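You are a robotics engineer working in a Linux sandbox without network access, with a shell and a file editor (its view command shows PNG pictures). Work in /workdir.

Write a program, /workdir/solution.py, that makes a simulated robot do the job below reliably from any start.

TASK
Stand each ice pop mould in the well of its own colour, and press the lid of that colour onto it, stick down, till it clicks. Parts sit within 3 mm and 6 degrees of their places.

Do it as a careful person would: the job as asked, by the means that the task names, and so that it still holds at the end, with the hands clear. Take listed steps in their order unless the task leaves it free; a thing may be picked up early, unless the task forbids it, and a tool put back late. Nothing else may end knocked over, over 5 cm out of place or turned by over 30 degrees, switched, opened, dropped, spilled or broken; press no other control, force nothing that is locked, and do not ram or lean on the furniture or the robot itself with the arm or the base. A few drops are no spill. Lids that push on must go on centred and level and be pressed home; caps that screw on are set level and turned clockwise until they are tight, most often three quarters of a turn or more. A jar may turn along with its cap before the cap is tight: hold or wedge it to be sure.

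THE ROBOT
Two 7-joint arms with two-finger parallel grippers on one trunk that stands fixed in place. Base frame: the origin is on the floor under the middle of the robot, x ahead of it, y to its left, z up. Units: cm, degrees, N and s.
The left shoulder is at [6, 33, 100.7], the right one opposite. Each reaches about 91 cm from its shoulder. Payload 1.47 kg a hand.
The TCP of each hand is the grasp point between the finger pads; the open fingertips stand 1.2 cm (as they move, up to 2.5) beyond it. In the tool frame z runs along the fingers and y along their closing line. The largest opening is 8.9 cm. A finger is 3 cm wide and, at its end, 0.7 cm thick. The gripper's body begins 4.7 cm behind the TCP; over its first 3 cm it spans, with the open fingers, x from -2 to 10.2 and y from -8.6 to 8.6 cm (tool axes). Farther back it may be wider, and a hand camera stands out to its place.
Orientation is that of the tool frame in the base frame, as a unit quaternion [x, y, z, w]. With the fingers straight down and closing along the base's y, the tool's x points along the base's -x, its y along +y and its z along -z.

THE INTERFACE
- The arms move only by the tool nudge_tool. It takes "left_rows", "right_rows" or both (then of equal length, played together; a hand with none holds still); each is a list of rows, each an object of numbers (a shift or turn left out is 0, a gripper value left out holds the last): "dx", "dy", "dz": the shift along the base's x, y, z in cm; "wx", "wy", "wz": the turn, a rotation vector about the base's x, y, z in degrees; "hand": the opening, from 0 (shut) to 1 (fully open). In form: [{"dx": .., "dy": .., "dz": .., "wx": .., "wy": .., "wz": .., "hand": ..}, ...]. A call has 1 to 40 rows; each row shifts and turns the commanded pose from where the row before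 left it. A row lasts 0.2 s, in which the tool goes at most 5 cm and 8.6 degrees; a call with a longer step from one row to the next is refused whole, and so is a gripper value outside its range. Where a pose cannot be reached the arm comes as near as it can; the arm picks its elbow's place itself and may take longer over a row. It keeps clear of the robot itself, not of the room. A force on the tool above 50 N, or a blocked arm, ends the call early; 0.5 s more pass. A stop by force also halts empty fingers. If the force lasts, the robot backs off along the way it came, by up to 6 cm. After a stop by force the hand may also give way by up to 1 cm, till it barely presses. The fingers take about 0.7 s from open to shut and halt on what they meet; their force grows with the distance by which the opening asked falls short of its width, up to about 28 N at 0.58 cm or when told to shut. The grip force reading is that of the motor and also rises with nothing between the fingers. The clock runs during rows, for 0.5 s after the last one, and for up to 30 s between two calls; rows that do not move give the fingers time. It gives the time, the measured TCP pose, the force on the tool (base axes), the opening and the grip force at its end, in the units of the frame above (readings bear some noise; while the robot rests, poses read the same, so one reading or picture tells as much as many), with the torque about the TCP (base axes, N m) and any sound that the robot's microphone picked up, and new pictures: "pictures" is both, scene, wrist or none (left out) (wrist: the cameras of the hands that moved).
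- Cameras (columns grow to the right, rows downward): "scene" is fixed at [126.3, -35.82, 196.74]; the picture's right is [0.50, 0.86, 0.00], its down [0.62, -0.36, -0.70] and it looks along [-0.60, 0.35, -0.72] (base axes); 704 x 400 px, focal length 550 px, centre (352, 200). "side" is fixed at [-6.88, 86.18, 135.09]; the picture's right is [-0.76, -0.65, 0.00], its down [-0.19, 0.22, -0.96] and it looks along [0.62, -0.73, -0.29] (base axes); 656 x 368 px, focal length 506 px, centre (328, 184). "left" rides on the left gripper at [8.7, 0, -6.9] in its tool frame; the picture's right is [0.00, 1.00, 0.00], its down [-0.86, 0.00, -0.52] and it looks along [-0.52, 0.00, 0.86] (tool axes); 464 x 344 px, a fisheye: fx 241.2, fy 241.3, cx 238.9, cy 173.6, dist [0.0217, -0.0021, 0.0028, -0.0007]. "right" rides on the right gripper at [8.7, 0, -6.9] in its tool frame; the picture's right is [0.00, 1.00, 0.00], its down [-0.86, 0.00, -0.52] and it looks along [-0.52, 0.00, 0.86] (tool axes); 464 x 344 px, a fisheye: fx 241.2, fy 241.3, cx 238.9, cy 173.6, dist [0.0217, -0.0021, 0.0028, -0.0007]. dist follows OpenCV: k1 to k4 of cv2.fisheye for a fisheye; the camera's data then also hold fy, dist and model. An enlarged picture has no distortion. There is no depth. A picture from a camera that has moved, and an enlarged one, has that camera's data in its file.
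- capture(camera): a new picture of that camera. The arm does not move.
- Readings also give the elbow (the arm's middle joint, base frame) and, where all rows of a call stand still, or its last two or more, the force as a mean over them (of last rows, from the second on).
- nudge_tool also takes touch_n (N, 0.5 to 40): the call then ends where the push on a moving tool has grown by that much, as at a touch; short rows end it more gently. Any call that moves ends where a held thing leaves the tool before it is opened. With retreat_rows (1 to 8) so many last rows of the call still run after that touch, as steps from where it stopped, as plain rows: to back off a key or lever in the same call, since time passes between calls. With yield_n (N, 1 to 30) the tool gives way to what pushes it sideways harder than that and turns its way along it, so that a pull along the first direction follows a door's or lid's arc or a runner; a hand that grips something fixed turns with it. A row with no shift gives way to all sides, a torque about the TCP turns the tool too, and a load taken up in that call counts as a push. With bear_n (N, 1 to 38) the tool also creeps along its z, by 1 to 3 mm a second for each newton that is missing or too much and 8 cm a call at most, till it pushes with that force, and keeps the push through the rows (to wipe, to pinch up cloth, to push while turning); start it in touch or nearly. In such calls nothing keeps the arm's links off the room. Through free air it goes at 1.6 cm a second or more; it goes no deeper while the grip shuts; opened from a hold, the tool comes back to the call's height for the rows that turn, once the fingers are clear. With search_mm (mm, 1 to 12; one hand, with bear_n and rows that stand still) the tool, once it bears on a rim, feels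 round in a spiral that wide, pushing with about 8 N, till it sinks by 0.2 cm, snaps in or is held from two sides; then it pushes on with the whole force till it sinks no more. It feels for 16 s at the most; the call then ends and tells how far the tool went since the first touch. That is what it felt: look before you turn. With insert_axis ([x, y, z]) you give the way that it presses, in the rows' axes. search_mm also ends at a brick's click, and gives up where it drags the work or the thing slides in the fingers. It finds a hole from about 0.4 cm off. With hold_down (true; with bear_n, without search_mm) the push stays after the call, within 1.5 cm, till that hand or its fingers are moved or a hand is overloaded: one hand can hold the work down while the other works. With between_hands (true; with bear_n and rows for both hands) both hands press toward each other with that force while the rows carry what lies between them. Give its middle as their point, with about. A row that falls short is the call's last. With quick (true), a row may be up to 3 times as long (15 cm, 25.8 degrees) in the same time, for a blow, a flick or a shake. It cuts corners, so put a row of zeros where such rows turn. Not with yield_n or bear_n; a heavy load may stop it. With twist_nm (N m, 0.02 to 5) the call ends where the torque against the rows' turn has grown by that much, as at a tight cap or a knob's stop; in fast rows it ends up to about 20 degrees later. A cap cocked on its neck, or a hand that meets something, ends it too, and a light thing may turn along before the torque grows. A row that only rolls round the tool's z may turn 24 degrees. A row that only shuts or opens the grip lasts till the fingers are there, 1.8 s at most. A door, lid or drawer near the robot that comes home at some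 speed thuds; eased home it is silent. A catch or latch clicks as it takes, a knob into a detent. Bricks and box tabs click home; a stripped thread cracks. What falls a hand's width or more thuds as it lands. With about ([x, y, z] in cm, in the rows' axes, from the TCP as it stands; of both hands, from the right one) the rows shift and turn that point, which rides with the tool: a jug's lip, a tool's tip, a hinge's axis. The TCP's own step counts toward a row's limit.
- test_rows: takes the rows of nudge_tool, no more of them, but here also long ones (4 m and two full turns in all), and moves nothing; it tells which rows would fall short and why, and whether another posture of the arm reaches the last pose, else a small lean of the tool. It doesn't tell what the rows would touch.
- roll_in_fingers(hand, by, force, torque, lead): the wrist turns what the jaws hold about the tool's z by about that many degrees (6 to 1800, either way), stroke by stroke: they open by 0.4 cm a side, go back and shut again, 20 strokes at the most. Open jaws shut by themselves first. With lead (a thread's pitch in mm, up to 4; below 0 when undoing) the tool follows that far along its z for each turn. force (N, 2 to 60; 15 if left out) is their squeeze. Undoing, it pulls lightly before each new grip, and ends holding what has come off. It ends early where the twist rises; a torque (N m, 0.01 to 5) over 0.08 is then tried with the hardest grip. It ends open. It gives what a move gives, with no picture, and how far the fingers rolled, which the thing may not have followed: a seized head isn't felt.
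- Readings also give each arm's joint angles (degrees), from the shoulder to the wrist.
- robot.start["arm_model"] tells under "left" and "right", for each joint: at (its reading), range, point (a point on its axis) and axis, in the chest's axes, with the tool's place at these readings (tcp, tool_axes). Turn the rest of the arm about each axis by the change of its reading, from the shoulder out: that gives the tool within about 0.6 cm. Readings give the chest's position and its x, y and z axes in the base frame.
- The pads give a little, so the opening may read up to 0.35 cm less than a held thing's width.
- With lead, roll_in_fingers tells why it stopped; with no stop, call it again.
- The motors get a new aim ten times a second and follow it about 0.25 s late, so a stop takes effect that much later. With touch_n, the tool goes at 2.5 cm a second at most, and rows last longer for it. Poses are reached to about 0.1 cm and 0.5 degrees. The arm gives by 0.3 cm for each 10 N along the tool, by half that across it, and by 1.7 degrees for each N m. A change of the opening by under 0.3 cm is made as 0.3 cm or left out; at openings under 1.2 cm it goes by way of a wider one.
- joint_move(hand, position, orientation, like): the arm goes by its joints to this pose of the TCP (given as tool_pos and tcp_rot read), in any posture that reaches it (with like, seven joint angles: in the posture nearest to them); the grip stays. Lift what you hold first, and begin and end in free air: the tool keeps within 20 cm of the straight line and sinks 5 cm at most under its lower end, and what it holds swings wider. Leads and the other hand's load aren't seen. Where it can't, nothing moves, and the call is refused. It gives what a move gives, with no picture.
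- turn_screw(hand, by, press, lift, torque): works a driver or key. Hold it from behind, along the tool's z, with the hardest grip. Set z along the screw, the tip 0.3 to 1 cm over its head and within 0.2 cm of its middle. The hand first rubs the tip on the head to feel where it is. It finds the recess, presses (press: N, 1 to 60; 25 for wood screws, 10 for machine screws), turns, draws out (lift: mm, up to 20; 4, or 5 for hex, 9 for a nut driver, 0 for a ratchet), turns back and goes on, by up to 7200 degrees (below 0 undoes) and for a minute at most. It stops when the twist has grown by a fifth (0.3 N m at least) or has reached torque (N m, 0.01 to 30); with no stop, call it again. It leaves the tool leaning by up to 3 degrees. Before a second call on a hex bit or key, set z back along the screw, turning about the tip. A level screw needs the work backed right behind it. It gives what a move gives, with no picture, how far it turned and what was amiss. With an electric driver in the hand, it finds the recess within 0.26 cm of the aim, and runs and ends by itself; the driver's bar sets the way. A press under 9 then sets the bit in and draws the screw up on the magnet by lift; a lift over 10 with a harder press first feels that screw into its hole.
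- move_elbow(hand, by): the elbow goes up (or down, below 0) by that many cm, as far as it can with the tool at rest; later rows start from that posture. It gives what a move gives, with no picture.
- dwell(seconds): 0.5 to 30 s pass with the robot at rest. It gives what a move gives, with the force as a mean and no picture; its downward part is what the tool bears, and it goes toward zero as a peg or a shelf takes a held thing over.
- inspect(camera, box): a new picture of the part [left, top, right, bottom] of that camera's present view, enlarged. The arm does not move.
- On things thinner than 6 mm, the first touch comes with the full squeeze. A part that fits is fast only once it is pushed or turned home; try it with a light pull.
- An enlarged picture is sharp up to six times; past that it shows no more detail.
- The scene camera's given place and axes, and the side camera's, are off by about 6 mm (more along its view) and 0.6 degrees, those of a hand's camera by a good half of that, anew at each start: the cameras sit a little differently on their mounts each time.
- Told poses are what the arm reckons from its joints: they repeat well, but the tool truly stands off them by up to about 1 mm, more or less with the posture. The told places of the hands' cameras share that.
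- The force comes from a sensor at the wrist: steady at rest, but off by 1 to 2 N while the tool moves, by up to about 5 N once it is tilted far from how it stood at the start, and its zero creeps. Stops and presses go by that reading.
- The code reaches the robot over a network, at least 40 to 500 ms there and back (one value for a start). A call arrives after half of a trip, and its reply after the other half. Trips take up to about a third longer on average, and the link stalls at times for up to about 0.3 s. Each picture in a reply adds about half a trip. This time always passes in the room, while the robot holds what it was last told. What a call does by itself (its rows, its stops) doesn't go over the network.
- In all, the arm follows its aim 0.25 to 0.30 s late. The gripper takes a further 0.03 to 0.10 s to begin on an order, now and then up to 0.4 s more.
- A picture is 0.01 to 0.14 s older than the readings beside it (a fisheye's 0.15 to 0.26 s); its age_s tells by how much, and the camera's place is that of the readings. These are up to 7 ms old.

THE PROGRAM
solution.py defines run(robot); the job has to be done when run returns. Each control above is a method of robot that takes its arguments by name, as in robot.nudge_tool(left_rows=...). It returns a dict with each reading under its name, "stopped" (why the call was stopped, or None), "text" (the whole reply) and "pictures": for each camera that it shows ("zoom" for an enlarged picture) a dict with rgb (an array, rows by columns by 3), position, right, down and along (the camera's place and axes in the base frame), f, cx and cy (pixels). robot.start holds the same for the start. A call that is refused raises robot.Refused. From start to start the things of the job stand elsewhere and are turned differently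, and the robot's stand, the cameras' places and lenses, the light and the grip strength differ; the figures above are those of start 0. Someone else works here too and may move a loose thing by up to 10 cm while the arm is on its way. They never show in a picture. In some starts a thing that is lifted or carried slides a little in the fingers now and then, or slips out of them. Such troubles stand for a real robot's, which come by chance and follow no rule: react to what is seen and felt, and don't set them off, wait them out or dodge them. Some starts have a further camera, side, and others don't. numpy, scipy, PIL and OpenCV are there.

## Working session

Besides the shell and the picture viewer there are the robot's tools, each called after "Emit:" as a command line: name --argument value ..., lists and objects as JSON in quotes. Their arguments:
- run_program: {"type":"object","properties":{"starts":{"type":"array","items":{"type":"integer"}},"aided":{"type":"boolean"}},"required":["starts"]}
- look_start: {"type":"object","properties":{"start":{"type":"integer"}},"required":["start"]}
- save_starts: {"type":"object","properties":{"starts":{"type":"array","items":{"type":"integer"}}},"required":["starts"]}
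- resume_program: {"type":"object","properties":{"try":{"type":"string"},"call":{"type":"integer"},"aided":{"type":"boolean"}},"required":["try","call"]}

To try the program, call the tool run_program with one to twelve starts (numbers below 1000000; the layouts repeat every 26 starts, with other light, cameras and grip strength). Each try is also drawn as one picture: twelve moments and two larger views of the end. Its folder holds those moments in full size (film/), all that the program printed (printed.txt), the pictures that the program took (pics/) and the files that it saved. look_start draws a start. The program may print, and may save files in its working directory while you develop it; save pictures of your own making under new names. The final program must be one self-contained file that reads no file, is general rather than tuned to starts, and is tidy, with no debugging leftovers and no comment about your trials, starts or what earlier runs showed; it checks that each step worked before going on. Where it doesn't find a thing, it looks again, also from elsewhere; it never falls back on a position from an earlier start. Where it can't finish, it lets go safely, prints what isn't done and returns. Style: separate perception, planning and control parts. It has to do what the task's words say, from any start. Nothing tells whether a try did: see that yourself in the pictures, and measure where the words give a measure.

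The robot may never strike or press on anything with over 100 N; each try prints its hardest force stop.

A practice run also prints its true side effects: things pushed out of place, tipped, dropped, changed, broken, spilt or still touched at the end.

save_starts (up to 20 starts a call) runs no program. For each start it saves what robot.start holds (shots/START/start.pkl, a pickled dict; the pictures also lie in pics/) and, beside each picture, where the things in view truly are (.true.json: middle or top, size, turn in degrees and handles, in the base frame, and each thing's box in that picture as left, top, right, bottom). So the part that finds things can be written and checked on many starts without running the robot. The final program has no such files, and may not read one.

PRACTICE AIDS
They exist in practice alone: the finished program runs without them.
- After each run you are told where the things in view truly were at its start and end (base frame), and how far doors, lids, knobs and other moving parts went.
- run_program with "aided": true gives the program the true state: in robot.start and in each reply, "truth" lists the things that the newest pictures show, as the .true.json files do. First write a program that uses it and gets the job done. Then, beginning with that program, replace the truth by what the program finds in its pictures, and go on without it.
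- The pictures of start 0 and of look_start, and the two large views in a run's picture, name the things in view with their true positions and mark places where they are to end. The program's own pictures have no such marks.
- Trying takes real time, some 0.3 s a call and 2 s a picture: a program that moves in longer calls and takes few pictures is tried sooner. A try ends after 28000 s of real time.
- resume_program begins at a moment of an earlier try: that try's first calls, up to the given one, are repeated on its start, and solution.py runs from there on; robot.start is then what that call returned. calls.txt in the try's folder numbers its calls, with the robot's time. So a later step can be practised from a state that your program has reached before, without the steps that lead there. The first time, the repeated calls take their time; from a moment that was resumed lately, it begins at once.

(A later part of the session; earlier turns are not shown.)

```bash
cd /workdir; cat src/g_plan.py
```

```text
# =============================================================================
# Planning: grasps and the ways of the hands
# =============================================================================

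Grasp = namedtuple("Grasp", "cost pose width")  # the tool's pose in the part's frame
# A hand comes to the gate, where it looks, goes on to `above` and straight down to the work.
# From the height `near` over the work on it may touch something.
Visit = namedtuple("Visit", "cost posture gate above work near")
Handover = namedtuple("Handover", "cost posture gate taker_gate grasp")
Fetch = namedtuple("Fetch", "cost hand grasp visit")

PICK_PLAY, RELEASE_PLAY = 2.0, 0.55  # by how much the fingers are wider than the part
TAKER_BACK = 7.0                     # how far off the lid the taking hand waits and looks


def grasp_family(cost, widths, tilts, height, depth=None):
    """Grasps across a part's sides and ends (widths), the tool tilted from the part's z.

    `height(reach)` is the TCP's place along z, given how far the fingertips reach along it.
    With `depth` the fingertips end that far beyond the part's axis, for a part that lies.
    """
    for spin, tilt in itertools.product(range(0, 360, 90), {sign * tilt for tilt in tilts for sign in (1, -1)}):
        across_ends = spin % 180 > 0
        sine, cosine = np.sin(np.radians(tilt)), np.cos(np.radians(tilt))
        if widths[across_ends] is None or tilt == -180:
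            continue
        offset = 0.0 if depth is None else np.sign(sine) * (depth - 2.45 * abs(sine) - 1.5 * abs(cosine))
        pose = turn(z=spin) @ shift(offset, 0, height(2.45 * abs(cosine) + 1.5 * abs(sine))) @ turn(y=tilt)
        yield Grasp(cost + 0.5 * across_ends + (2 * sine ** 2 if depth is None else 0.0), pose, widths[across_ends])


LEANS = np.array([0, 15, 28, 40])
GRASPS = {
    "mould": [*grasp_family(0.0, (2.76, 4.56), 180 - LEANS, lambda reach: MOULD_HEIGHT - 0.2),
              *grasp_family(2.0, (2.7, 4.45), (145, 135, 125), lambda reach: 7.3, depth=1.0),
              *grasp_family(2.0, (2.6, 4.3), (90,), lambda reach: 5.0, depth=0.9),
              *grasp_family(2.0, (2.3, 4.1), (45,), lambda reach: 1.5, depth=0.8)],
    "lid": [*grasp_family(0.0, (STICK_WIDTH, None), 180 - LEANS, lambda reach: LID_HEIGHT - 1.05),
            *grasp_family(0.0, (HANDLE_WIDTH, 3.79), LEANS, lambda reach: CAP_BACK - 0.2 - reach),
            *grasp_family(1.0, (3.48, 5.27), (70, 90, 110), lambda reach: CAP_LIP - 0.3, depth=1.3)],
}


def cheapest(plans):
    return min((plan for plan in plans if plan is not None), key=lambda plan: plan.cost, default=None)


def between(start, end, spacing=1.5):
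    """Poses along the straight line from one pose to another."""
    step = step_between(start, end)
    return [stepped(start, share * step) for share in np.linspace(0, 1, int(np.linalg.norm(step[:3]) / spacing) + 2)]


def spots_around(work, load, excess):
    """Tool poses to try for a lid that met its mould's rim, by `excess` higher than it was seen to be.

    A camera judges distance worst, so the likeliest lies along its line of sight; a ring follows.
    """
    lid = work @ load.pose
    axis, across = lid[:3, 2], work[:3, 1]
    sight = unit(apply(lid, [0, 0, CAP_LIP]) - (work @ CAMERA)[:3, 3])
    steep = sight @ axis
    middle = -excess * steep / (steep ** 2 + 0.15) * (sight - steep * axis)
    ring = [0.25 * (np.cos(angle) * np.cross(across, axis) + np.sin(angle) * across)
            for angle in np.radians([0, 180, 60, 240, 120, 300])]
    return [shift(*middle + offset) @ work for offset in [np.zeros(3)] + ring if np.linalg.norm(middle + offset) > 0.1]


def load_of(part, grasp):
    """The part as the grasp holds it, in the tool's frame."""
    return Piece(*part, inverse(grasp.pose))


class Planner:
    """Chooses hands, grasps and ways. It reads the hands' state, and moves nothing."""

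    def __init__(self, scene, hands):
        self.scene, self.hands = scene, hands
        self.unlucky = []  # gates from which a step went wrong

    def doubts(self, gates):
        """The extra cost of gates that are much like an unlucky one."""
        return sum(2.0 * (np.linalg.norm((gates - gate) * [10, 10, 10, 1], axis=(1, 2)) < 4) for gate in self.unlucky)

    def other(self, hand):
        return self.hands[1 - self.hands.index(hand)]

    # ---- through free air ----

    def routes(self, hand, pose, posture):
        """Clear ways for the arm's joints to take the hand to the pose, each a list of (pose, posture)."""
        other = self.other(hand)
        extra = [hand_points(other.pose, other.opening)] + [apply(piece.pose, SURFACES[piece.kind])
                                                            for piece in other.carried()]
        obstacles = Obstacles(self.scene, extra=np.concatenate(extra))
        vias = np.array([hand.pose, hand.arm.forward((hand.joints + posture) / 2)[0][0], pose])
        vias[1, :3, 3] = (hand.pose[:3, 3] + pose[:3, 3]) / 2
        vias[:, :2, 3] += 5 * unit(hand.arm.shoulder[:2] - vias[:, :2, 3])
        vias[:, 2, 3] += 6
        first, middle, last = ([stop] if np.isfinite(strain) else [] for *stop, strain in zip(vias, *hand.arm.solve(vias)))
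        narrow = []
        for stops in ([], middle, first, last, first + last, first + middle + last, first + [hand.arm.parked] + last):
            stops = stops + [(pose, posture)]
            corners = [hand.joints] + [stop[1] for stop in stops]
            legs = [hand.arm.sweep(start, end) for start, end in zip(corners, corners[1:])]
            if all(leg[:, 2, 3].min() > min(leg[0, 2, 3], leg[-1, 2, 3]) - 4.5 for leg in legs):
                tools = np.concatenate(legs)
                clearance = (obstacles.passage(tools, hand.opening, hand.load)
                             - obstacles.intrusion(tools, hand.opening, hand.load))
                if clearance > 1.4:
                    yield stops
                elif clearance > 0.5:
                    narrow.append((clearance, stops))
        yield from (stops for _, stops in sorted(narrow, key=lambda way: -way[0]))

    def viewpoints(self, hand, eyes, target):
        """Ways (cost, pose, posture) to look at the target from one of the eyes, the easiest first."""
        poses = []
        for eye in eyes:
            along = unit(np.subtract(target, eye))
            right = unit(np.cross(along, [1, 0, 0]))
            camera = shift(*eye)
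            camera[:3, :3] = np.c_[right, np.cross(along, right), along]
            poses += [camera @ turn(z=roll) @ inverse(CAMERA) for roll in range(0, 360, 30)]
        postures, strains = hand.arm.solve(poses)
        costs = strains + np.abs(postures - hand.joints).max(1) / 300
        obstacles = Obstacles(self.scene)
        return [(costs[k], poses[k], postures[k]) for k in np.argsort(costs) if np.isfinite(costs[k])
                and obstacles.passage([poses[k] @ shift(z=2)], hand.opening, hand.load) > 2
                and obstacles.intrusion([poses[k] @ shift(z=2)], hand.opening, hand.load) == 0]

    def calibration_stops(self, hand, count=5):
        """Stops from which the camera sees the rack, turned as differently as can be."""
        middle = self.scene.rack[:3, 3]
        eyes = [middle + [x, y, 31] for x in (-22, -11, 0, 9) for y in (-22, -11, 0, 11, 22)]
        options = self.viewpoints(hand, eyes, middle)
        options = [option for option in options if option[0] < options[0][0] + 1.0]
        chosen = options[:1]
        while 0 < len(chosen) < count:
            chosen.append(max(options, key=lambda option: min(
                np.linalg.norm((option[1] @ CAMERA - taken[1] @ CAMERA)[:3, :3] * [1, 0, 3]) for taken in chosen)))
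        return [option[1:] for option in sorted(chosen, key=lambda option: option[2][6])]

    # ---- down to the work ----

    def visit(self, hand, works, load, opening, around, socket=0.0, sight=None):
        """The best visit to one of the tool poses, with the load one way and open fingers the other.

        The load comes straight down from above the height `socket`. `sight` is a piece that
        the camera should see from the gate.
        """
        ways, nears, fingers = [], [], corners_of(hand_boxes(opening))
        for work in works:
            if work[2, 2] > -0.5 or not hand.arm.may_reach(work):
                continue
            part, tips = load.moved(work).corners()[:, 2], apply(work, fingers)[:, 2].min()
            free = max(part.max() - tips, socket - part.min()) + 1.0
            full = max(around.ceiling(work) + 2.0 - min(part.min(), tips), free)
            inward = unit(hand.arm.shoulder[:2] - work[:2, 3])
            for pull, rise in ((0, full), (6, full), (6, (free + full) / 2), (6, free), (11, (free + full) / 2), (11, free)):
                ways.append((shift(*pull * inward, full) @ work, shift(z=rise) @ work, work))
                nears.append(free)
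        if not ways:
            return None
        postures, strains = hand.arm.solve(ways)
        postures, ways = postures.reshape(-1, 3, 7), np.array(ways)
        costs = (strains.reshape(-1, 3) @ [0.4, 0.4, 0.7] + np.abs(postures[:, 0] - hand.joints).max(1) / 600
                 + 0.03 * np.linalg.norm(ways[:, 0, :3, 3] - ways[:, 1, :3, 3], axis=1) + self.doubts(ways[:, 0]))
        costs[np.abs(postures - postures[:, :1]).max((1, 2)) > 70] = np.inf
        best = None
        for k in np.argsort(costs):
            if costs[k] >= (np.inf if best is None else best.cost):
                break
            gate, above, work = ways[k]
            down, across = between(above, work), between(gate, above)
            tight = min(around.hand_clearance(down, opening), around.load_clearance(down, load))
            wide = around.passage(across, opening, load)
            if tight > (-0.15 if socket else 0.15) and wide > 0.7:
                cost = (costs[k] + 0.6 * max(1.0 - tight, 0) + 0.5 * max(1.8 - wide, 0)
                        + 0.3 * around.intrusion(ways[k], opening, load))
                if sight is not None:
                    cost += 3 * self.unseen(sight, gate, opening, load if socket else None)
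                best = cheapest([best, Visit(cost, postures[k, 0], gate, above, work, nears[k])])
        return best

    def unseen(self, piece, tool, opening, load):
        """The share of the piece's rim that the camera can't see from the tool pose."""
        rim, camera = apply(piece.pose, piece.solids[0].upper), tool @ CAMERA
        pieces = self.scene.pieces(but=[piece.part]) + ([] if load is None else [load.moved(tool)])
        covered = hidden(rim, camera[:3, 3], hand_screens(tool, opening) + solids_of(pieces), 0.2)
        return (covered | (unit(rim - camera[:3, 3]) @ camera[:3, 2] < 0.8)).mean()

    def seat_visit(self, hand, load, width):
        """A visit that brings the load to its place."""
        seat = self.scene.seat(load.part)
        works = [seat.pose @ turn(z=spin) @ inverse(load.pose) for spin in (0, 180)]
        around = Obstacles(self.scene, but=[load.part, ("well", load.colour), ("mould", load.colour), ("rack", None)])
        if load.kind == "mould":
            return self.visit(hand, works, load, width + RELEASE_PLAY, around, self.scene.table + WELL_HEIGHT)
        mould = self.scene.seat(("mould", load.colour))
        return self.visit(hand, works, load, width + RELEASE_PLAY, around, mould.corners()[:, 2].max(), mould)

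    def free_spots(self, part, room):
        """Places on the table with that much room around them, those handy for both arms first."""
        outline = self.scene.zone[:, 0]
        grid = np.mgrid[outline[:, 0].min():outline[:, 0].max():2, outline[:, 1].min():outline[:, 1].max():2]
        points, spots = Obstacles(self.scene, but=[part]).points[:, :2], []
        for spot in sorted(grid.reshape(2, -1).T, key=lambda spot: np.hypot(spot[0], abs(spot[1]) + 30)):
            if (cv2.pointPolygonTest(self.scene.zone, tuple(spot), True) > room - 3
                    and np.linalg.norm(points - spot, axis=1).min() > room
                    and all(np.linalg.norm(spot - taken) > 5 for taken in spots)):
                spots.append(spot)
        return spots

    def rest_visits(self, hand, load, width):
        """Visits that put the load down on a free spot, standing if it can be."""
        around = Obstacles(self.scene, but=[load.part])
        for rest, room in zip(RESTS[load.kind], (5.0, 7.0)):
            for spot in self.free_spots(load.part, room)[:4]:
                bases = [shift(*spot, self.scene.table) @ turn(z=angle) @ rest for angle in range(0, 360, 30)]
                visits = [self.visit(hand, [base @ turn(z=spin) @ inverse(load.pose) for spin in (0, 180)],
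                                     load, width + PICK_PLAY, around) for base in bases]
                yield from sorted(filter(None, visits), key=lambda visit: visit.cost)[:4]

    # ---- from hand to hand ----

    def handover(self, giver, load, width, grasp):
        """Where the giver should hold the lid for the other hand to take it with the grasp."""
        taker, opening = self.other(giver), grasp.width + PICK_PLAY
        ahead = min(self.scene.zone[:, 0, 0].mean(), 58.0)
        axis = 90 if giver.side == "right" else -90
        lids = np.array([shift(ahead, 0, self.scene.table + rise) @ turn(z=swing) @ turn(x=axis + tip) @ turn(z=roll)
                         for rise in (22, 26) for swing in (-25, 0, 25) for tip in (-25, 0, 25)
                         for roll in range(0, 360, 45)])
        gives = lids @ inverse(load.pose)
        postures, strains = giver.arm.solve(gives)
        obstacles, best = Obstacles(self.scene, but=[load.part]), None
        giver_points = hand_points(inverse(load.pose), width + PICK_PLAY)
        for pose in (grasp.pose, turn(z=180) @ grasp.pose):
            if distance_to_points(hand_boxes(opening), pose, giver_points) < 0.6:
                continue
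            takes = np.stack([lids @ pose, lids @ pose @ shift(z=-TAKER_BACK)], 1)
            taker_postures, taker_strains = taker.arm.solve(takes)
            costs = (strains + taker_strains.reshape(-1, 2).max(1) + 0.08 * (lids[:, 2, 3] - lids[:, 2, 3].min()) + self.doubts(gives)
                     + (np.abs(postures - giver.joints).sum(1) + np.abs(taker_postures[::2] - taker.arm.parked[1]).sum(1)) / 900)
            for k in np.argsort(costs):
                if costs[k] >= (np.inf if best is None else best.cost):
                    break
                if (obstacles.passage([gives[k], gives[k] @ shift(z=-TAKER_BACK)], width + PICK_PLAY, load) > 2.5
                        and obstacles.passage(takes[k], opening) > 2.5):
                    best = Handover(costs[k], postures[k], gives[k], takes[k, 1], grasp._replace(pose=pose))
        return best

    # ---- whole ways of a part ----

    def seat_grasps(self, hand, part):
        """The grasps with which the hand could seat the part, each with the whole cost, best first."""
        visits = [(grasp, self.seat_visit(hand, load_of(part, grasp), grasp.width)) for grasp in GRASPS[part[0]]
                  if grasp.pose[0, 1] + grasp.pose[1, 1] > 0]  # the others are these, turned by half
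        return sorted((grasp._replace(cost=grasp.cost + visit.cost) for grasp, visit in visits if visit),
                      key=lambda grasp: grasp.cost)

    def onward(self, hand, load, width, relays, takers):
        """The next step for a held part on a way with that many stops on the table, or None.

        `takers` holds for each hand its grasps for seating the part, if that is a lid.
        """
        if relays:
            return next((visit for visit in self.rest_visits(hand, load, width)
                         if self.fetch(load.moved(visit.work), relays - 1, takers, tries=1)), None)
        plan = self.seat_visit(hand, load, width)
        for grasp in takers[self.other(hand)][:4]:
            if plan is None:
                plan = self.handover(hand, load, width, grasp)
                plan = plan and plan._replace(cost=plan.cost + grasp.cost)
        return plan

    def fetch(self, piece, relays, takers, tries):
        """The best of so many picks that get the piece on a way with that many stops, or None."""
        around = Obstacles(self.scene, but=[piece.part])
        picks = []
        for hand, grasp in itertools.product(self.hands, GRASPS[piece.kind]):
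            if relays or piece.kind == "mould" or takers[hand] or takers[self.other(hand)]:
                visit = self.visit(hand, [piece.pose @ grasp.pose], load_of(piece.part, grasp),
                                   grasp.width + PICK_PLAY, around, sight=piece)
                picks += [Fetch(grasp.cost + visit.cost, hand, grasp, visit)] if visit else []
        plans = []
        for pick in sorted(picks, key=lambda pick: pick.cost):
            step = self.onward(pick.hand, load_of(piece.part, pick.grasp), pick.grasp.width, relays, takers)
            plans += [pick._replace(cost=pick.cost + step.cost)] if step else []
            if len(plans) == tries:
                break
        return cheapest(plans)

    def next_step(self, part):
        """What to do next for the part, and whether that is a stop on the table; None if there is no way."""
        takers = {hand: self.seat_grasps(hand, part) if part[0] == "lid" else [] for hand in self.hands}
        holder = next((hand for hand in self.hands if hand.load is not None), None)
        for relays in range(3):
            if holder is None:
                plan = self.fetch(self.scene.loose[part], relays, takers, tries=1 if relays else 8)
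            else:
                plan = self.onward(holder, holder.load, holder.opening, relays, takers)
            if plan is not None:
                return plan, relays > 0
        return None, False
```

```bash
cd /workdir; cat src/h_hand.py src/i_job.py
```

```text
# =============================================================================
# Control: one hand
# =============================================================================

class Setback(Exception):
    """A step did not work out; the job looks at the table again and goes on from there."""


class Hand:
    """Moves one hand and keeps track of its pose and of what it holds."""

    def __init__(self, robot, side):
        self.robot, self.side = robot, side
        self.arm = Arm(robot.start, side)
        self.lens = View(robot.start["pictures"][side])
        self.mount = None     # correction of the camera's told pose, once it is calibrated
        self.load = None      # the held piece, in the tool's frame
        self.held_width = 0.0
        self.way_out = []     # poses by which the hand leaves its present work
        self.clicked = False  # whether a click was heard since the fingers last shut
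        self.read(robot.start)
        self.pose = self.measured

    def read(self, reply):
        self.joints, self.force, self.opening, position, rotation = (
            np.array(reply[f"{self.side}_{name}"], float)[()]
            for name in ("joint angles", "wrist_force", "opening", "tool_pos", "tcp_rot"))
        self.measured = shift(*position)
        self.measured[:3, :3] = Rotation.from_quat(rotation).as_matrix()
        self.settled = False

    def carried(self):
        """The held piece in the base frame, as a list."""
        return [] if self.load is None else [self.load.moved(self.pose)]

    # ---- moving ----

    def command(self, target, control, **arguments):
        """Call a control that is to end at the target pose; returns whether it was stopped early."""
        reply = control(**arguments)
        self.read(reply)
        self.pose = self.measured if reply["stopped"] else target
        self.clicked |= bool(re.search("heard:.*(snap|click)", reply["text"]))
        if self.load is not None and self.opening < 0.45 * self.held_width:
            lost, self.load = self.load, None
            raise Setback(f"the {lost.colour} {lost.kind} slipped out of the {self.side} hand")
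        return bool(reply["stopped"])

    def glide(self, poses, pace=2.5, opening=None, **options):
        """Go straight from pose to pose at that many cm a row, and set the fingers on the way."""
        rows = []
        for start, end in zip([self.pose] + poses, poses):
            step = step_between(start, end)
            count = int(max(np.linalg.norm(step[:3]) / pace, np.linalg.norm(step[3:]) / 5)) + 1
            rows += [dict(zip(("dx", "dy", "dz", "wx", "wy", "wz"), map(float, step / count)))] * count
        if opening is not None:
            rows[0] = dict(rows[0], hand=float(min(opening / FULL_OPENING, 1.0)))
        return self.command(poses[-1], self.robot.nudge_tool, **{f"{self.side}_rows": rows}, **options)

    def expect(self, target):
        distance, angle = gap_between(self.measured, target)
        if distance > 0.8 or angle > 3:
            self.pose = self.measured
            raise Setback(f"the {self.side} hand stopped {distance:.1f} cm and {angle:.0f} degrees short")

    def move(self, poses, opening=None):
        self.glide(poses, opening=opening)
        self.expect(poses[-1])

    def travel(self, stops):
        """Go by the joints from stop to stop; returns whether the robot took that way."""
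        for pose, posture in stops:
            try:
                self.command(pose, self.robot.joint_move, hand=self.side, position=pose[:3, 3].tolist(),
                             orientation=Rotation.from_matrix(pose[:3, :3]).as_quat().tolist(), like=posture.tolist())
            except self.robot.Refused:
                return False
            self.expect(pose)
        return True

    def back_out(self):
        if self.way_out:
            self.move(self.way_out)
            self.way_out = []

    # ---- touching ----

    def glide_true(self, target, pace, **options):
        """Go to the target, making up first for what the arm stands off its aim."""
        aim, self.pose = self.pose, self.measured
        return self.glide([aim, target], pace, **options)

    def feel(self, target):
        """Go straight toward the target till something is in the way; returns how much of the way is left."""
        for _ in range(3):
            start = self.pose
            if not self.glide_true(target, 0.5, touch_n=3.0):
                self.expect(target)
                return 0.0
            left = gap_between(self.pose, target)[0]
            if left < 0.9 or gap_between(start, self.pose)[0] < 0.25:
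                break
        return left

    def set_on(self, target, push):
        """Go to the target and so much further that the tool would push on it with that force."""
        self.glide_true(stepped(target, self.arm.give(self.joints) @ push), 0.4)

    def press_till_click(self, axis, zero):
        """Push along the axis, harder step by step and never sideways, then ease off."""
        for push in (15, 25, 34, 42):
            step = self.arm.give(self.joints) @ (push * axis + self.force - zero)
            if self.clicked or self.glide([stepped(self.pose, step)], 0.5):
                break
        self.glide([self.measured], 1.0)

    # ---- the fingers ----

    def set_fingers(self, opening):
        rows = [{"hand": float(min(opening / FULL_OPENING, 1.0))}]
        self.command(self.pose, self.robot.nudge_tool, **{f"{self.side}_rows": rows})

    def open(self, opening):
        self.load = None
        if abs(self.opening - min(opening, FULL_OPENING)) > 0.3:
            self.set_fingers(opening)

    def grip(self, load, width):
        """Shut the fingers on the load; they open again if they don't meet its width."""
        self.set_fingers(0.0)
        if not max(width - 0.5, 0.5 * width) < self.opening < width + 0.45:
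            met = self.opening
            self.open(width + PICK_PLAY)
            raise Setback(f"the fingers shut to {met:.1f} cm on the {load.colour} {load.kind}")
        self.load, self.held_width, self.clicked = load, self.opening, False

    # ---- the camera ----

    def look(self, points=None, screens=()):
        """A view from the hand's camera: all of it, or enlarged around the points."""
        if not self.settled:
            time.sleep(0.4)
            self.settled = True
        mount = np.eye(4) if self.mount is None else self.mount
        if points is None:
            picture = self.robot.capture(camera=self.side)["pictures"][self.side]
        else:
            pixels = self.lens.project(points, self.pose @ CAMERA @ mount)
            half = np.clip(0.55 * np.ptp(pixels, axis=0).max() + 14, 40, self.lens.size.min() // 2 - 1)
            middle = np.clip((pixels.min(0) + pixels.max(0)) / 2, half, self.lens.size - half)
            corner, size = (middle - half).astype(int), int(2 * half)
            box = [*corner.tolist(), *(corner + size).tolist()]
            picture = self.robot.inspect(camera=self.side, box=box)["pictures"]["zoom"]
        self.pose = camera_pose(picture) @ inverse(CAMERA)
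        return View(picture, mount, hand_screens(self.pose, self.opening) + list(screens))


# =============================================================================
# Control: the job
# =============================================================================

class Job:
    EFFORT = 32  # that one part may take; a step counts 1 and a setback 4
    # Where the camera looks over the table from (x, y), and where it looks again if need be.
    LOOKOUTS = (((48, 30), (50, 10), (50, -10), (48, -30)),
                ((62, 42), (38, 45), (62, 18), (62, -18), (38, -48), (62, -45)))

    def __init__(self, robot):
        self.hands = [Hand(robot, side) for side in HANDS]
        self.refused = robot.Refused
        self.scene = Scene()
        self.planner = Planner(self.scene, self.hands)

    @property
    def holder(self):
        return next((hand for hand in self.hands if hand.load is not None), None)

    # ---- moving ----

    def travel(self, hand, pose, posture):
        if max(gap_between(hand.pose, pose)) < 0.8:
            return
        for refusals in range(4):
            stops = next(itertools.islice(self.planner.routes(hand, pose, posture), refusals, None), None)
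            if stops is not None and hand.travel(stops):
                return
        raise Setback(f"the {hand.side} hand has no clear way")

    def park(self, hand):
        self.travel(hand, *hand.arm.parked)

    def go_alone(self, hand, pose, posture):
        self.park(self.planner.other(hand))
        self.travel(hand, pose, posture)

    # ---- looking ----

    def look_around(self, lookouts):
        views, table = [], self.scene.table
        for x, y in lookouts:
            hand = self.holder or self.hands[y < 0]
            options = self.planner.viewpoints(hand, [(x, y, table + 38), (x - 8, y, table + 36)], (max(x, 58), y, table))
            if options:
                self.go_alone(hand, *options[0][1:])
                views.append((hand, hand.look(screens=solids_of(hand.carried()))))
        return views

    def calibrate(self, hand):
        views = []
        for stop in self.planner.calibration_stops(hand):
            self.go_alone(hand, *stop)
            views.append(hand.look(self.scene.rack_corners()))
        if len(views) < 3:
            raise Setback(f"the {hand.side} camera can't get a view of the rack")
        rough = Search(views).polish(WELLS, self.scene.rack, np.diag([0.4, 0.4, 0.3, 0, 0, 2])[[0, 1, 2, 5]])
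        mount, rack, share = calibrate(views, rough, [])
        if share < MEASURED:
            raise Setback(f"the {hand.side} camera's views of the rack don't agree")
        hand.mount, self.scene.rack = mount, rack

    def survey(self):
        """Find the rack and all parts; the cameras are calibrated on the rack the first time."""
        views, missing = [], None
        for lookouts in self.LOOKOUTS:
            views += self.look_around(lookouts)
            if not self.scene.find_rack([view for _, view in views]):
                continue
            for hand in self.hands[::-1]:
                if hand.mount is None:
                    self.calibrate(hand)
            for hand, view in views:
                view.pose = view.told @ hand.mount
            wanted = [part for part in PARTS if self.holder is None or part != self.holder.load.part]
            missing = self.scene.find_parts([view for _, view in views], wanted)
            if not missing:
                break
        if missing is None:
            raise Setback("the rack is not to be seen")
        if self.scene.zone is None:
            self.scene.mark_zone()

    def check_surroundings(self, hand):
        for kind, colour in self.scene.gone(hand.look(screens=solids_of(hand.carried()))):
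            self.scene.forget((kind, colour))
            raise Setback(f"the {colour} {kind} is no longer where it was")

    def check_load(self, holder, viewer):
        """Measure with the viewer's camera how the held part sits in the holder's fingers."""
        screens = [] if viewer is holder else hand_screens(holder.pose, holder.opening)
        guess, others = holder.load, self.scene.pieces()
        for widen in (False, True):
            if widen:
                guess = find_load(viewer.look(screens=screens), holder.pose, guess, others)
            view = viewer.look(guess.moved(holder.pose).corners(), screens)
            load = measure_load(view, holder.pose, guess, others)
            if load is not None:
                holder.load = load
                return
        raise Setback(f"the {guess.colour} {guess.kind} isn't seen in the fingers as it should be")

    def check_place(self, hand, part):
        """Measure the pose at which the part will first touch its place."""
        scene = self.scene
        if part[0] == "mould":
            if not scene.measure_rack(hand.look(scene.rack_corners()), hand.carried()):
                raise Setback("the rack isn't seen where it was")
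            return scene.seat(part).pose
        mould = scene.seat(("mould", part[1]))
        pose = scene.measure_seated(hand.look(apply(mould.pose, mould.solids[0].upper)), mould.part, hand.carried())
        if pose is None:
            raise Setback(f"the {part[1]} mould isn't seen in its well")
        return pose @ shift(z=MOULD_HEIGHT + LID_TOUCH) @ turn(x=180)

    # ---- the steps ----

    def arrive(self, hand, visit):
        self.go_alone(hand, visit.gate, visit.posture)
        self.check_surroundings(hand)
        if hand.load is not None:
            self.check_load(hand, hand)

    @staticmethod
    def approach(hand, visit, work, opening=None):
        """Go from the gate to just over the corrected work pose, unless that needs a new plan."""
        distance, angle = gap_between(visit.work, work)
        if distance > 1.2 or angle > 12:
            return False
        gate, above = hand.pose, shift(*visit.above[:3, 3] - visit.work[:3, 3]) @ work
        hand.way_out = [above, gate] if gap_between(above, gate)[0] > 2 else [above]
        hand.move([above, above, shift(z=visit.near) @ work], opening)
        return True

    @staticmethod
    def take(hand, work, part, grasp):
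        hand.open(grasp.width + PICK_PLAY)
        if hand.feel(work) > 0.3:
            raise Setback(f"the fingers met something on their way to the {part[1]} {part[0]}")
        hand.grip(load_of(part, grasp), grasp.width)

    @staticmethod
    def lower(hand, work, beyond):
        """Lower the load to the work pose, or till it touches up to so far beyond it."""
        height = hand.feel(shift(z=-beyond) @ work) - beyond
        if height > 0.6:
            raise Setback(f"the {hand.load.colour} {hand.load.kind} met something {height:.1f} cm too high")

    def pick(self, part, hand, grasp, visit):
        self.arrive(hand, visit)
        if not self.scene.measure_loose(hand.look(self.scene.loose[part].corners()), part):
            self.scene.forget(part)
            raise Setback(f"the {part[1]} {part[0]} isn't seen where it was")
        work = self.scene.loose[part].pose @ grasp.pose
        if self.approach(hand, visit, work, grasp.width + PICK_PLAY):
            self.take(hand, work, part, grasp)
            self.scene.forget(part)
            hand.back_out()

    def pass_over(self, plan):
        giver, grasp = self.holder, plan.grasp
        taker = self.planner.other(giver)
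        self.go_alone(giver, plan.gate, plan.posture)
        self.travel(taker, plan.taker_gate, taker.arm.solve(plan.taker_gate)[0][0])
        self.check_load(giver, taker)
        work = giver.carried()[0].pose @ grasp.pose
        distance, angle = gap_between(work @ shift(z=-TAKER_BACK), plan.taker_gate)
        if distance > 3 or angle > 12:
            return
        taker.way_out = [work @ shift(z=-TAKER_BACK)]
        taker.move([work @ shift(z=-4.2)], grasp.width + PICK_PLAY)
        self.take(taker, work, giver.load.part, grasp)
        taker.way_out, giver.way_out = [], [giver.pose @ shift(z=-TAKER_BACK)]
        giver.open(giver.opening + PICK_PLAY)
        giver.back_out()
        self.park(giver)

    def put_down(self, visit, checked=True):
        hand = self.holder
        piece = hand.load.moved(visit.work)
        if checked:
            self.arrive(hand, visit)
        else:
            self.go_alone(hand, visit.gate, visit.posture)
        work = piece.pose @ inverse(hand.load.pose)
        if self.approach(hand, visit, work):
            if checked:
                self.lower(hand, work, 0.5)
            else:
                hand.feel(shift(z=-1.0) @ work)
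            hand.open(hand.opening + PICK_PLAY)
            self.scene.loose[piece.part] = piece
            hand.back_out()

    def press_on(self, hand, work):
        """Feel the lid over its mould's rim, and press it till it clicks."""
        axis, step = (work @ hand.load.pose)[:3, 2], CAP_LIP - LID_TOUCH
        lift, zero = shift(*-2.2 * step * axis), hand.force

        def height_at(spot):
            """Set the lid on lightly; returns how far short of the work pose it stays."""
            if gap_between(hand.pose, lift @ spot)[0] > 0.01:
                hand.glide([lift @ spot], 1.0)
            hand.set_on(spot, 6 * axis)
            return (work - hand.measured)[:3, 3] @ axis

        self.lower(hand, lift @ work, 0.0)
        for over_rim in (0.5 * step, -np.inf):  # the second time, the height as it was seen isn't trusted
            first = height_at(work)
            if first > over_rim and not hand.clicked:
                spots = spots_around(work, hand.load, first - step)
                drops = (first - height_at(spot) for spot in spots)
                if next((drop for drop in drops if abs(drop) > 0.6 * step), 0.0) <= 0:
                    height_at(work)
            hand.press_till_click(axis, zero)
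            if hand.clicked:
                return
        raise Setback(f"the {hand.load.colour} lid didn't click")

    def seat(self, visit):
        hand, scene = self.holder, self.scene
        part = hand.load.part
        within = inverse(scene.seat(part).pose) @ visit.work @ hand.load.pose  # one way round or the other
        self.arrive(hand, visit)
        work = self.check_place(hand, part) @ within @ inverse(hand.load.pose)
        if not self.approach(hand, visit, work):
            return
        if part[0] == "mould":
            self.lower(hand, work, 0.5)
        else:
            hand.clicked = False
            self.press_on(hand, work)
        hand.open(hand.opening + RELEASE_PLAY)
        scene.seated.add(part)
        self.planner.unlucky.clear()
        hand.back_out()
        if scene.measure_seated(hand.look(scene.seat(part).corners()), part, []) is None:
            raise Setback(f"the {part[1]} {part[0]} isn't seen in its place")

    def advance(self, part):
        """Take the next step for the part."""
        plan, relay = self.planner.next_step(part)
        if plan is None:
            raise Setback(f"there is no way to get the {part[1]} {part[0]} to its place")
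        try:
            if isinstance(plan, Fetch):
                self.pick(part, plan.hand, plan.grasp, plan.visit)
            elif isinstance(plan, Handover):
                self.pass_over(plan)
            elif relay:
                self.put_down(plan)
            else:
                self.seat(plan)
        except Setback:
            if part not in self.scene.seated:
                self.planner.unlucky.append(plan.visit.gate if isinstance(plan, Fetch) else plan.gate)
            raise

    def give_up(self, hand):
        """Put the held part down on a free spot."""
        visit = next(self.planner.rest_visits(hand, hand.load, hand.opening), None)
        if visit is None:
            raise Setback("there is no free spot on the table")
        self.put_down(visit, checked=False)

    # ---- the whole job ----

    def undone(self):
        return [part for part in PARTS if part not in self.scene.seated]

    def next_part(self, efforts):
        if self.holder is not None:
            return self.holder.load.part
        return next((part for part in PARTS if part in self.scene.loose and efforts[part] < self.EFFORT
                     and (part[0] == "mould" or ("mould", part[1]) in self.scene.seated)), None)

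    def run(self):
        """Work till all is done or nothing more can be; returns the parts that are not in place."""
        efforts, steps_since_survey = Counter(), None
        while max(efforts.values(), default=0) < 2 * self.EFFORT:
            part = None
            try:
                for hand in self.hands:
                    hand.back_out()
                if steps_since_survey is None:
                    self.survey()
                    steps_since_survey = 0
                part = self.next_part(efforts)
                if part is None:
                    if steps_since_survey == 0 or not self.undone():
                        break
                    raise Setback("not all parts were found")
                efforts[part] += 1
                steps_since_survey += 1
                if efforts[part] > self.EFFORT:
                    self.give_up(self.holder)
                else:
                    self.advance(part)
            except (Setback, self.refused) as setback:
                print(f"Setback: {setback}.")
                efforts[part] += 4 if part else 10
                steps_since_survey = None
        for hand in self.hands:
            if hand.load is None:
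                with contextlib.suppress(Setback):
                    self.park(hand)
        return self.undone()


def run(robot):
    undone = Job(robot).run()
    print("Not done: " + ", ".join(f"{colour} {kind}" for kind, colour in undone) if undone else "All done.")
```

```bash
cd /workdir; cat dev/hook.py dev/h.py dev/build.sh dev/dry.py; ls tmp
```

```text
# ---- development hook (not part of the final program) ----
import pickle, sys, traceback
np.set_printoptions(suppress=True, precision=2, linewidth=200)
LOG = []
def six(T): return np.r_[T[:3,3],Rotation.from_matrix(T[:3,:3]).as_rotvec(degrees=True)]
NOW = [0.0, 0]; PICS = [-1]
def say(*a): print('%6.1f c%d' % tuple(NOW), *a)
class Spy:
    def __init__(s, r): s.r = r; s.start = r.start; s.Refused = r.Refused
    def __getattr__(s, n):
        def f(**k):
            try: x = getattr(s.r, n)(**k)
            except s.r.Refused as e: say('REFUSED', n, e); raise
            NOW[1] += 1; PICS[0] += n in ('capture', 'inspect')
            if 'time' in x: NOW[0] = x['time']
            ls = [l for l in x['text'].split('\n') if 'heard' in l]
            if ls or (x['stopped'] and 'as much as was asked' not in x['stopped']): say('  !', n, ls, x['stopped'])
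            return x
        return f
_vi = View.__init__
def vi(s, picture, *a, **k):
    _vi(s, picture, *a, **k); s.call = PICS[0]; s.meta = {q: v for q, v in picture.items() if q != 'rgb'}
View.__init__ = vi
def vrec(v): return dict(call=v.call, meta=v.meta, mount=inverse(v.told) @ v.pose, screens=[((so.lower, so.upper), p) for so, p in v.screens])
def prec(ps): return [(p.kind, p.colour, p.pose) for p in ps]
_measure = measure
def measure(views, body, pose, spread, others=(), **k):
    r = _measure(views, body, pose, spread, others, **k)
    LOG.append(dict(what='measure', by=sys._getframe(1).f_code.co_name, views=[vrec(v) for v in views], body=prec(body), pose=pose, spread=spread, others=prec(others), result=r))
    say('   measure', sys._getframe(1).f_code.co_name, body[0].part, 'p%d' % views[0].call, six(inverse(pose) @ r[0]), '%.2f' % r[1])
    return r
_calibrate = calibrate
def calibrate(views, rack, others):
    r = _calibrate(views, rack, others)
    LOG.append(dict(what='calibrate', views=[vrec(v) for v in views], pose=rack, result=r))
    say('calibrate', six(r[0]), six(r[1]), '%.2f' % r[2], 'from', six(rack)); return r
_fp = Scene.find_parts
def fp(s, views, wanted):
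    seated = set(s.seated); t = time.process_time(); r = _fp(s, views, wanted)
    LOG.append(dict(what='parts', views=[vrec(v) for v in views], rack=s.rack, seated=seated, wanted=wanted, loose=prec(s.loose.values())))
    say('parts: missing', r, 'seated', sorted(s.seated), 'cpu %.1f' % (time.process_time() - t))
    for p in s.loose.values(): print('      ', p.part, p.pose[:3, 3], 'axis', p.pose[:3, 2], 'yaw %.0f' % heading(p.pose))
    return r
Scene.find_parts = fp
_ns = Planner.next_step
def ns(s, part):
    t = time.process_time(); plan, relay = _ns(s, part)
    d = ''
    if isinstance(plan, Fetch): d = (plan.hand.side, plan.grasp.width, plan.visit.work[:3, 3], plan.visit.work[:3, 0], plan.visit.work[:3, 2], plan.visit.gate[:3, 3], plan.visit.posture.round())
    if isinstance(plan, Visit): d = (plan.work[:3, 3], plan.work[:3, 0], plan.work[:3, 2], plan.gate[:3, 3], plan.posture.round())
    if isinstance(plan, Handover): d = (plan.grasp.width, plan.grasp.pose[:3, 2], plan.gate[:3, 3], plan.gate[:3, 2], plan.posture.round())
    say('PLAN', part, type(plan).__name__, 'relay' * relay, plan and '%.2f' % plan.cost, *d, 'cpu %.1f' % (time.process_time() - t))
    return plan, relay
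Planner.next_step = ns
def wrap(name, show):
    old = getattr(Hand, name)
    def new(s, *a, **k):
        r = old(s, *a, **k); show(s, r, *a); return r
    setattr(Hand, name, new)
wrap('feel', lambda s, r, t, *a: say('   feel left %.2f' % r, 'off', step_between(t, s.measured)))
wrap('grip', lambda s, r, l, w: say('   grip %.2f of %.2f' % (s.opening, w), s.force))
_nudge = Hand.nudge
def nudge(s, *a, **k):
    r = _nudge(s, *a, **k)
    if sys._getframe(1).f_code.co_name == 'press_till_click': say('     press', s.measured[:3, 3], s.force, s.opening)
    return r
Hand.nudge = nudge
_travel = Hand.travel
def travel(s, stops):
    if len(stops) > 1: say('   via', len(stops) - 1)
    q = s.joints; r = _travel(s, stops)
    d = s.joints - stops[-1][1]
    if not r or max(abs(d[0] + d[2]), abs(d[[1, 3, 4, 5, 6]]).max()) > 8: say('   POSTURE', s.side, q, s.joints, [x[1] for x in stops])
    return r
Hand.travel = travel
_run = run
def run(robot):
    try: _run(Spy(robot))
    except Exception: traceback.print_exc(file=sys.stdout)
    say('cpu', time.process_time())
    pickle.dump(LOG, open('log.pkl', 'wb'))
import glob,pickle,time,sys
exec(''.join(open(f).read() for f in sorted(glob.glob('/workdir/src/[a-z]_*.py'))))
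from PIL import Image
np.set_printoptions(suppress=True,precision=2,linewidth=170)
def overlay(v,pieces,others=(),sc=1.5,reach=.1):
    im=cv2.resize(v.rgb,None,fx=sc,fy=sc,interpolation=cv2.INTER_CUBIC)
    for p in pieces:
        P,k,n=edge_points(v,p,list(pieces)+list(others))
        for q,kk in zip(v.project(P),k): cv2.circle(im,tuple(np.round((q+.5)*sc-.5).astype(int)),1,[(0,255,255),(255,255,255),(255,255,255),(0,255,0)][kk],-1)
    return im
def sheet(ims,cols,out='/workdir/tmp/m.png'):
    h=max(i.shape[0] for i in ims);w=max(i.shape[1] for i in ims)
    W=np.zeros((h*((len(ims)+cols-1)//cols),w*cols,3),np.uint8)
    for k,i in enumerate(ims): W[(k//cols)*h:(k//cols)*h+i.shape[0],(k%cols)*w:(k%cols)*w+i.shape[1]]=i
    Image.fromarray(W).save(out)
def six(T): return np.r_[T[:3,3],Rotation.from_matrix(T[:3,:3]).as_rotvec(degrees=True)]
import json,os
def pic(run,call):
    f=sorted((f for f in glob.glob(f'/workdir/runs/{run}*/pics/*.png') if not os.path.basename(f).startswith('000_')),key=lambda f:int(os.path.basename(f).split('_')[0]))[call]
    d=json.load(open(f[:-3]+'json')); d['rgb']=np.array(Image.open(f).convert('RGB')); return d
def logof(run): return pickle.load(open(glob.glob(f'/workdir/runs/{run}*/log.pkl')[0],'rb'))
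class Scr(Solid):
    def __init__(s,lo,up):
        Solid.__init__(s,(lo[:,0].max(),lo[:,1].max(),.05,lo[0,2]),(up[:,0].max(),up[:,1].max(),.05,up[0,2]))
def viewof(run,r):
    d=dict(r['meta']); d['rgb']=pic(run,r['call'])['rgb']
    return View(d,r['mount'],[(Scr(*so),p) for so,p in r['screens']])
def pcs(l): return [Piece(*x) for x in l]
PAL=np.array([(255,130,200),(40,80,255),(0,200,0),(255,255,0),(220,0,0),(120,90,60),(230,230,230),(0,0,0)],np.uint8)
def matched(v,pieces,others=(),reach=.12,sc=2,gamma=.6):
    im=cv2.resize((255*(v.rgb/255)**gamma).astype(np.uint8),None,fx=sc,fy=sc,interpolation=cv2.INTER_CUBIC)
    px=lambda q: tuple(np.round((q+.5)*sc-.5).astype(int))
    for p in pieces:
        P,k,n=edge_points(v,p,list(pieces)+list(others))
        for q in v.project(P): cv2.circle(im,px(q),2,(255,0,0),-1)
        P,n,t,_=match_edges(v,p,list(pieces)+list(others),reach)
        for q,tt in zip(v.project(P),t): cv2.circle(im,px(q),2,(0,255,0),-1); cv2.line(im,px(q),px(tt),(255,255,0),1)
    return im
#!/bin/bash
# build.sh [extra files]: solution.py = src + extras
cd /workdir; cat src/[a-z]_*.py "$@" > solution.py; python -m py_compile solution.py && wc -l solution.py
exec(open('/workdir/dev/h.py').read())
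class FH:
    def __init__(s,start,side):
        s.side=side; s.arm=Arm(start,side); s.pose,s.joints=s.arm.parked; s.opening=4.; s.load=None
    def carried(s): return [] if s.load is None else [s.load.moved(s.pose)]
def lean(T): return round(np.degrees(np.arccos(np.clip(-T[2,2],-1,1))))
def dry(lay,start,verbose=False,parts=PARTS,seated=(),zone=None):
    sc=Scene(); sc.rack=lay['rack']; sc.loose={p:Piece(*p,lay[p]) for p in PARTS if p in lay}; sc.mark_zone()
    if zone is not None: sc.zone=zone
    for p in seated: sc.seated.add(p); sc.loose.pop(p,None)
    H=[FH(start,s) for s in HANDS]; pl=Planner(sc,H); out=[]; ok=True
    def go(h,pose,q):
        if np.abs(q-h.joints).max()<1: return ''
        r=next(pl.routes(h,pose,q),None); h.pose,h.joints=pose,q
        return '!NOROUTE' if r is None else '~'*(len(r)-1)
    def alone(h,pose,q): o=pl.other(h); return go(o,*o.arm.parked)+go(h,pose,q)
    for part in parts:
        if part not in sc.loose: continue
        txt=part[0][0]+part[1][0]+':'
        for n in range(10):
            plan,relay=pl.next_step(part)
            hold=next((h for h in H if h.load),None)
            if plan is None:
                txt+=' !NONE'; ok=False
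                for h in H: h.load=None
                break
            if isinstance(plan,Fetch):
                h=plan.hand; h.opening=plan.grasp.width+2; txt+=alone(h,plan.visit.gate,plan.visit.posture)
                txt+=' %s%s%d'%(h.side[0].upper(),'e' if plan.grasp.width>3.6 else 's',lean(plan.visit.work))
                h.load=load_of(part,plan.grasp); h.opening=plan.grasp.width; del sc.loose[part]
            elif isinstance(plan,Handover):
                t=pl.other(hold); t.opening=plan.grasp.width+2
                txt+=alone(hold,plan.gate,plan.posture)+go(t,plan.taker_gate,t.arm.solve(plan.taker_gate)[0][0])+'>'
                t.pose=plan.taker_gate@shift(z=7); t.joints=t.arm.solve(t.pose)[0][0]; t.load=load_of(part,plan.grasp); t.opening=plan.grasp.width
                hold.load=None; hold.opening+=2; hold.pose=hold.pose@shift(z=-7); hold.joints=hold.arm.solve(hold.pose)[0][0]
                txt+=go(hold,*hold.arm.parked)+('e' if plan.grasp.width>3.6 else 's')
            else:
                txt+=alone(hold,plan.gate,plan.posture); piece=hold.load.moved(plan.work); hold.load=None
                txt+=' %s%d(%.1f)'%('RELAY' if relay else '',lean(plan.work),plan.cost)
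                if relay: sc.loose[part]=piece
                else: sc.seated.add(part); break
        else: txt+=' !LOOP'; ok=False
        out.append(txt)
    return ok and not any('!' in t for t in out),out
if __name__=='__main__':
    L=pickle.load(open(sys.argv[1],'rb'))
    for i in map(int,sys.argv[2:]):
        t=time.time(); ok,out=dry(L[i],pickle.load(open(f'/workdir/shots/{i%20}/start.pkl','rb')))
        print(i,ok,'%.0fs'%(time.time()-t),L[i]['rack'][:2,3].round(),round(heading(L[i]['rack'])),' | '.join(out),flush=True)
P.pkl
a.py
b.py
c.py
c2.py
d0.txt
d1.txt
e.py
f1.py
f2.py
f3.py
gr.py
k.py
layouts.pkl
m.png
ov0.png
ov1.png
s.py
t.py
```

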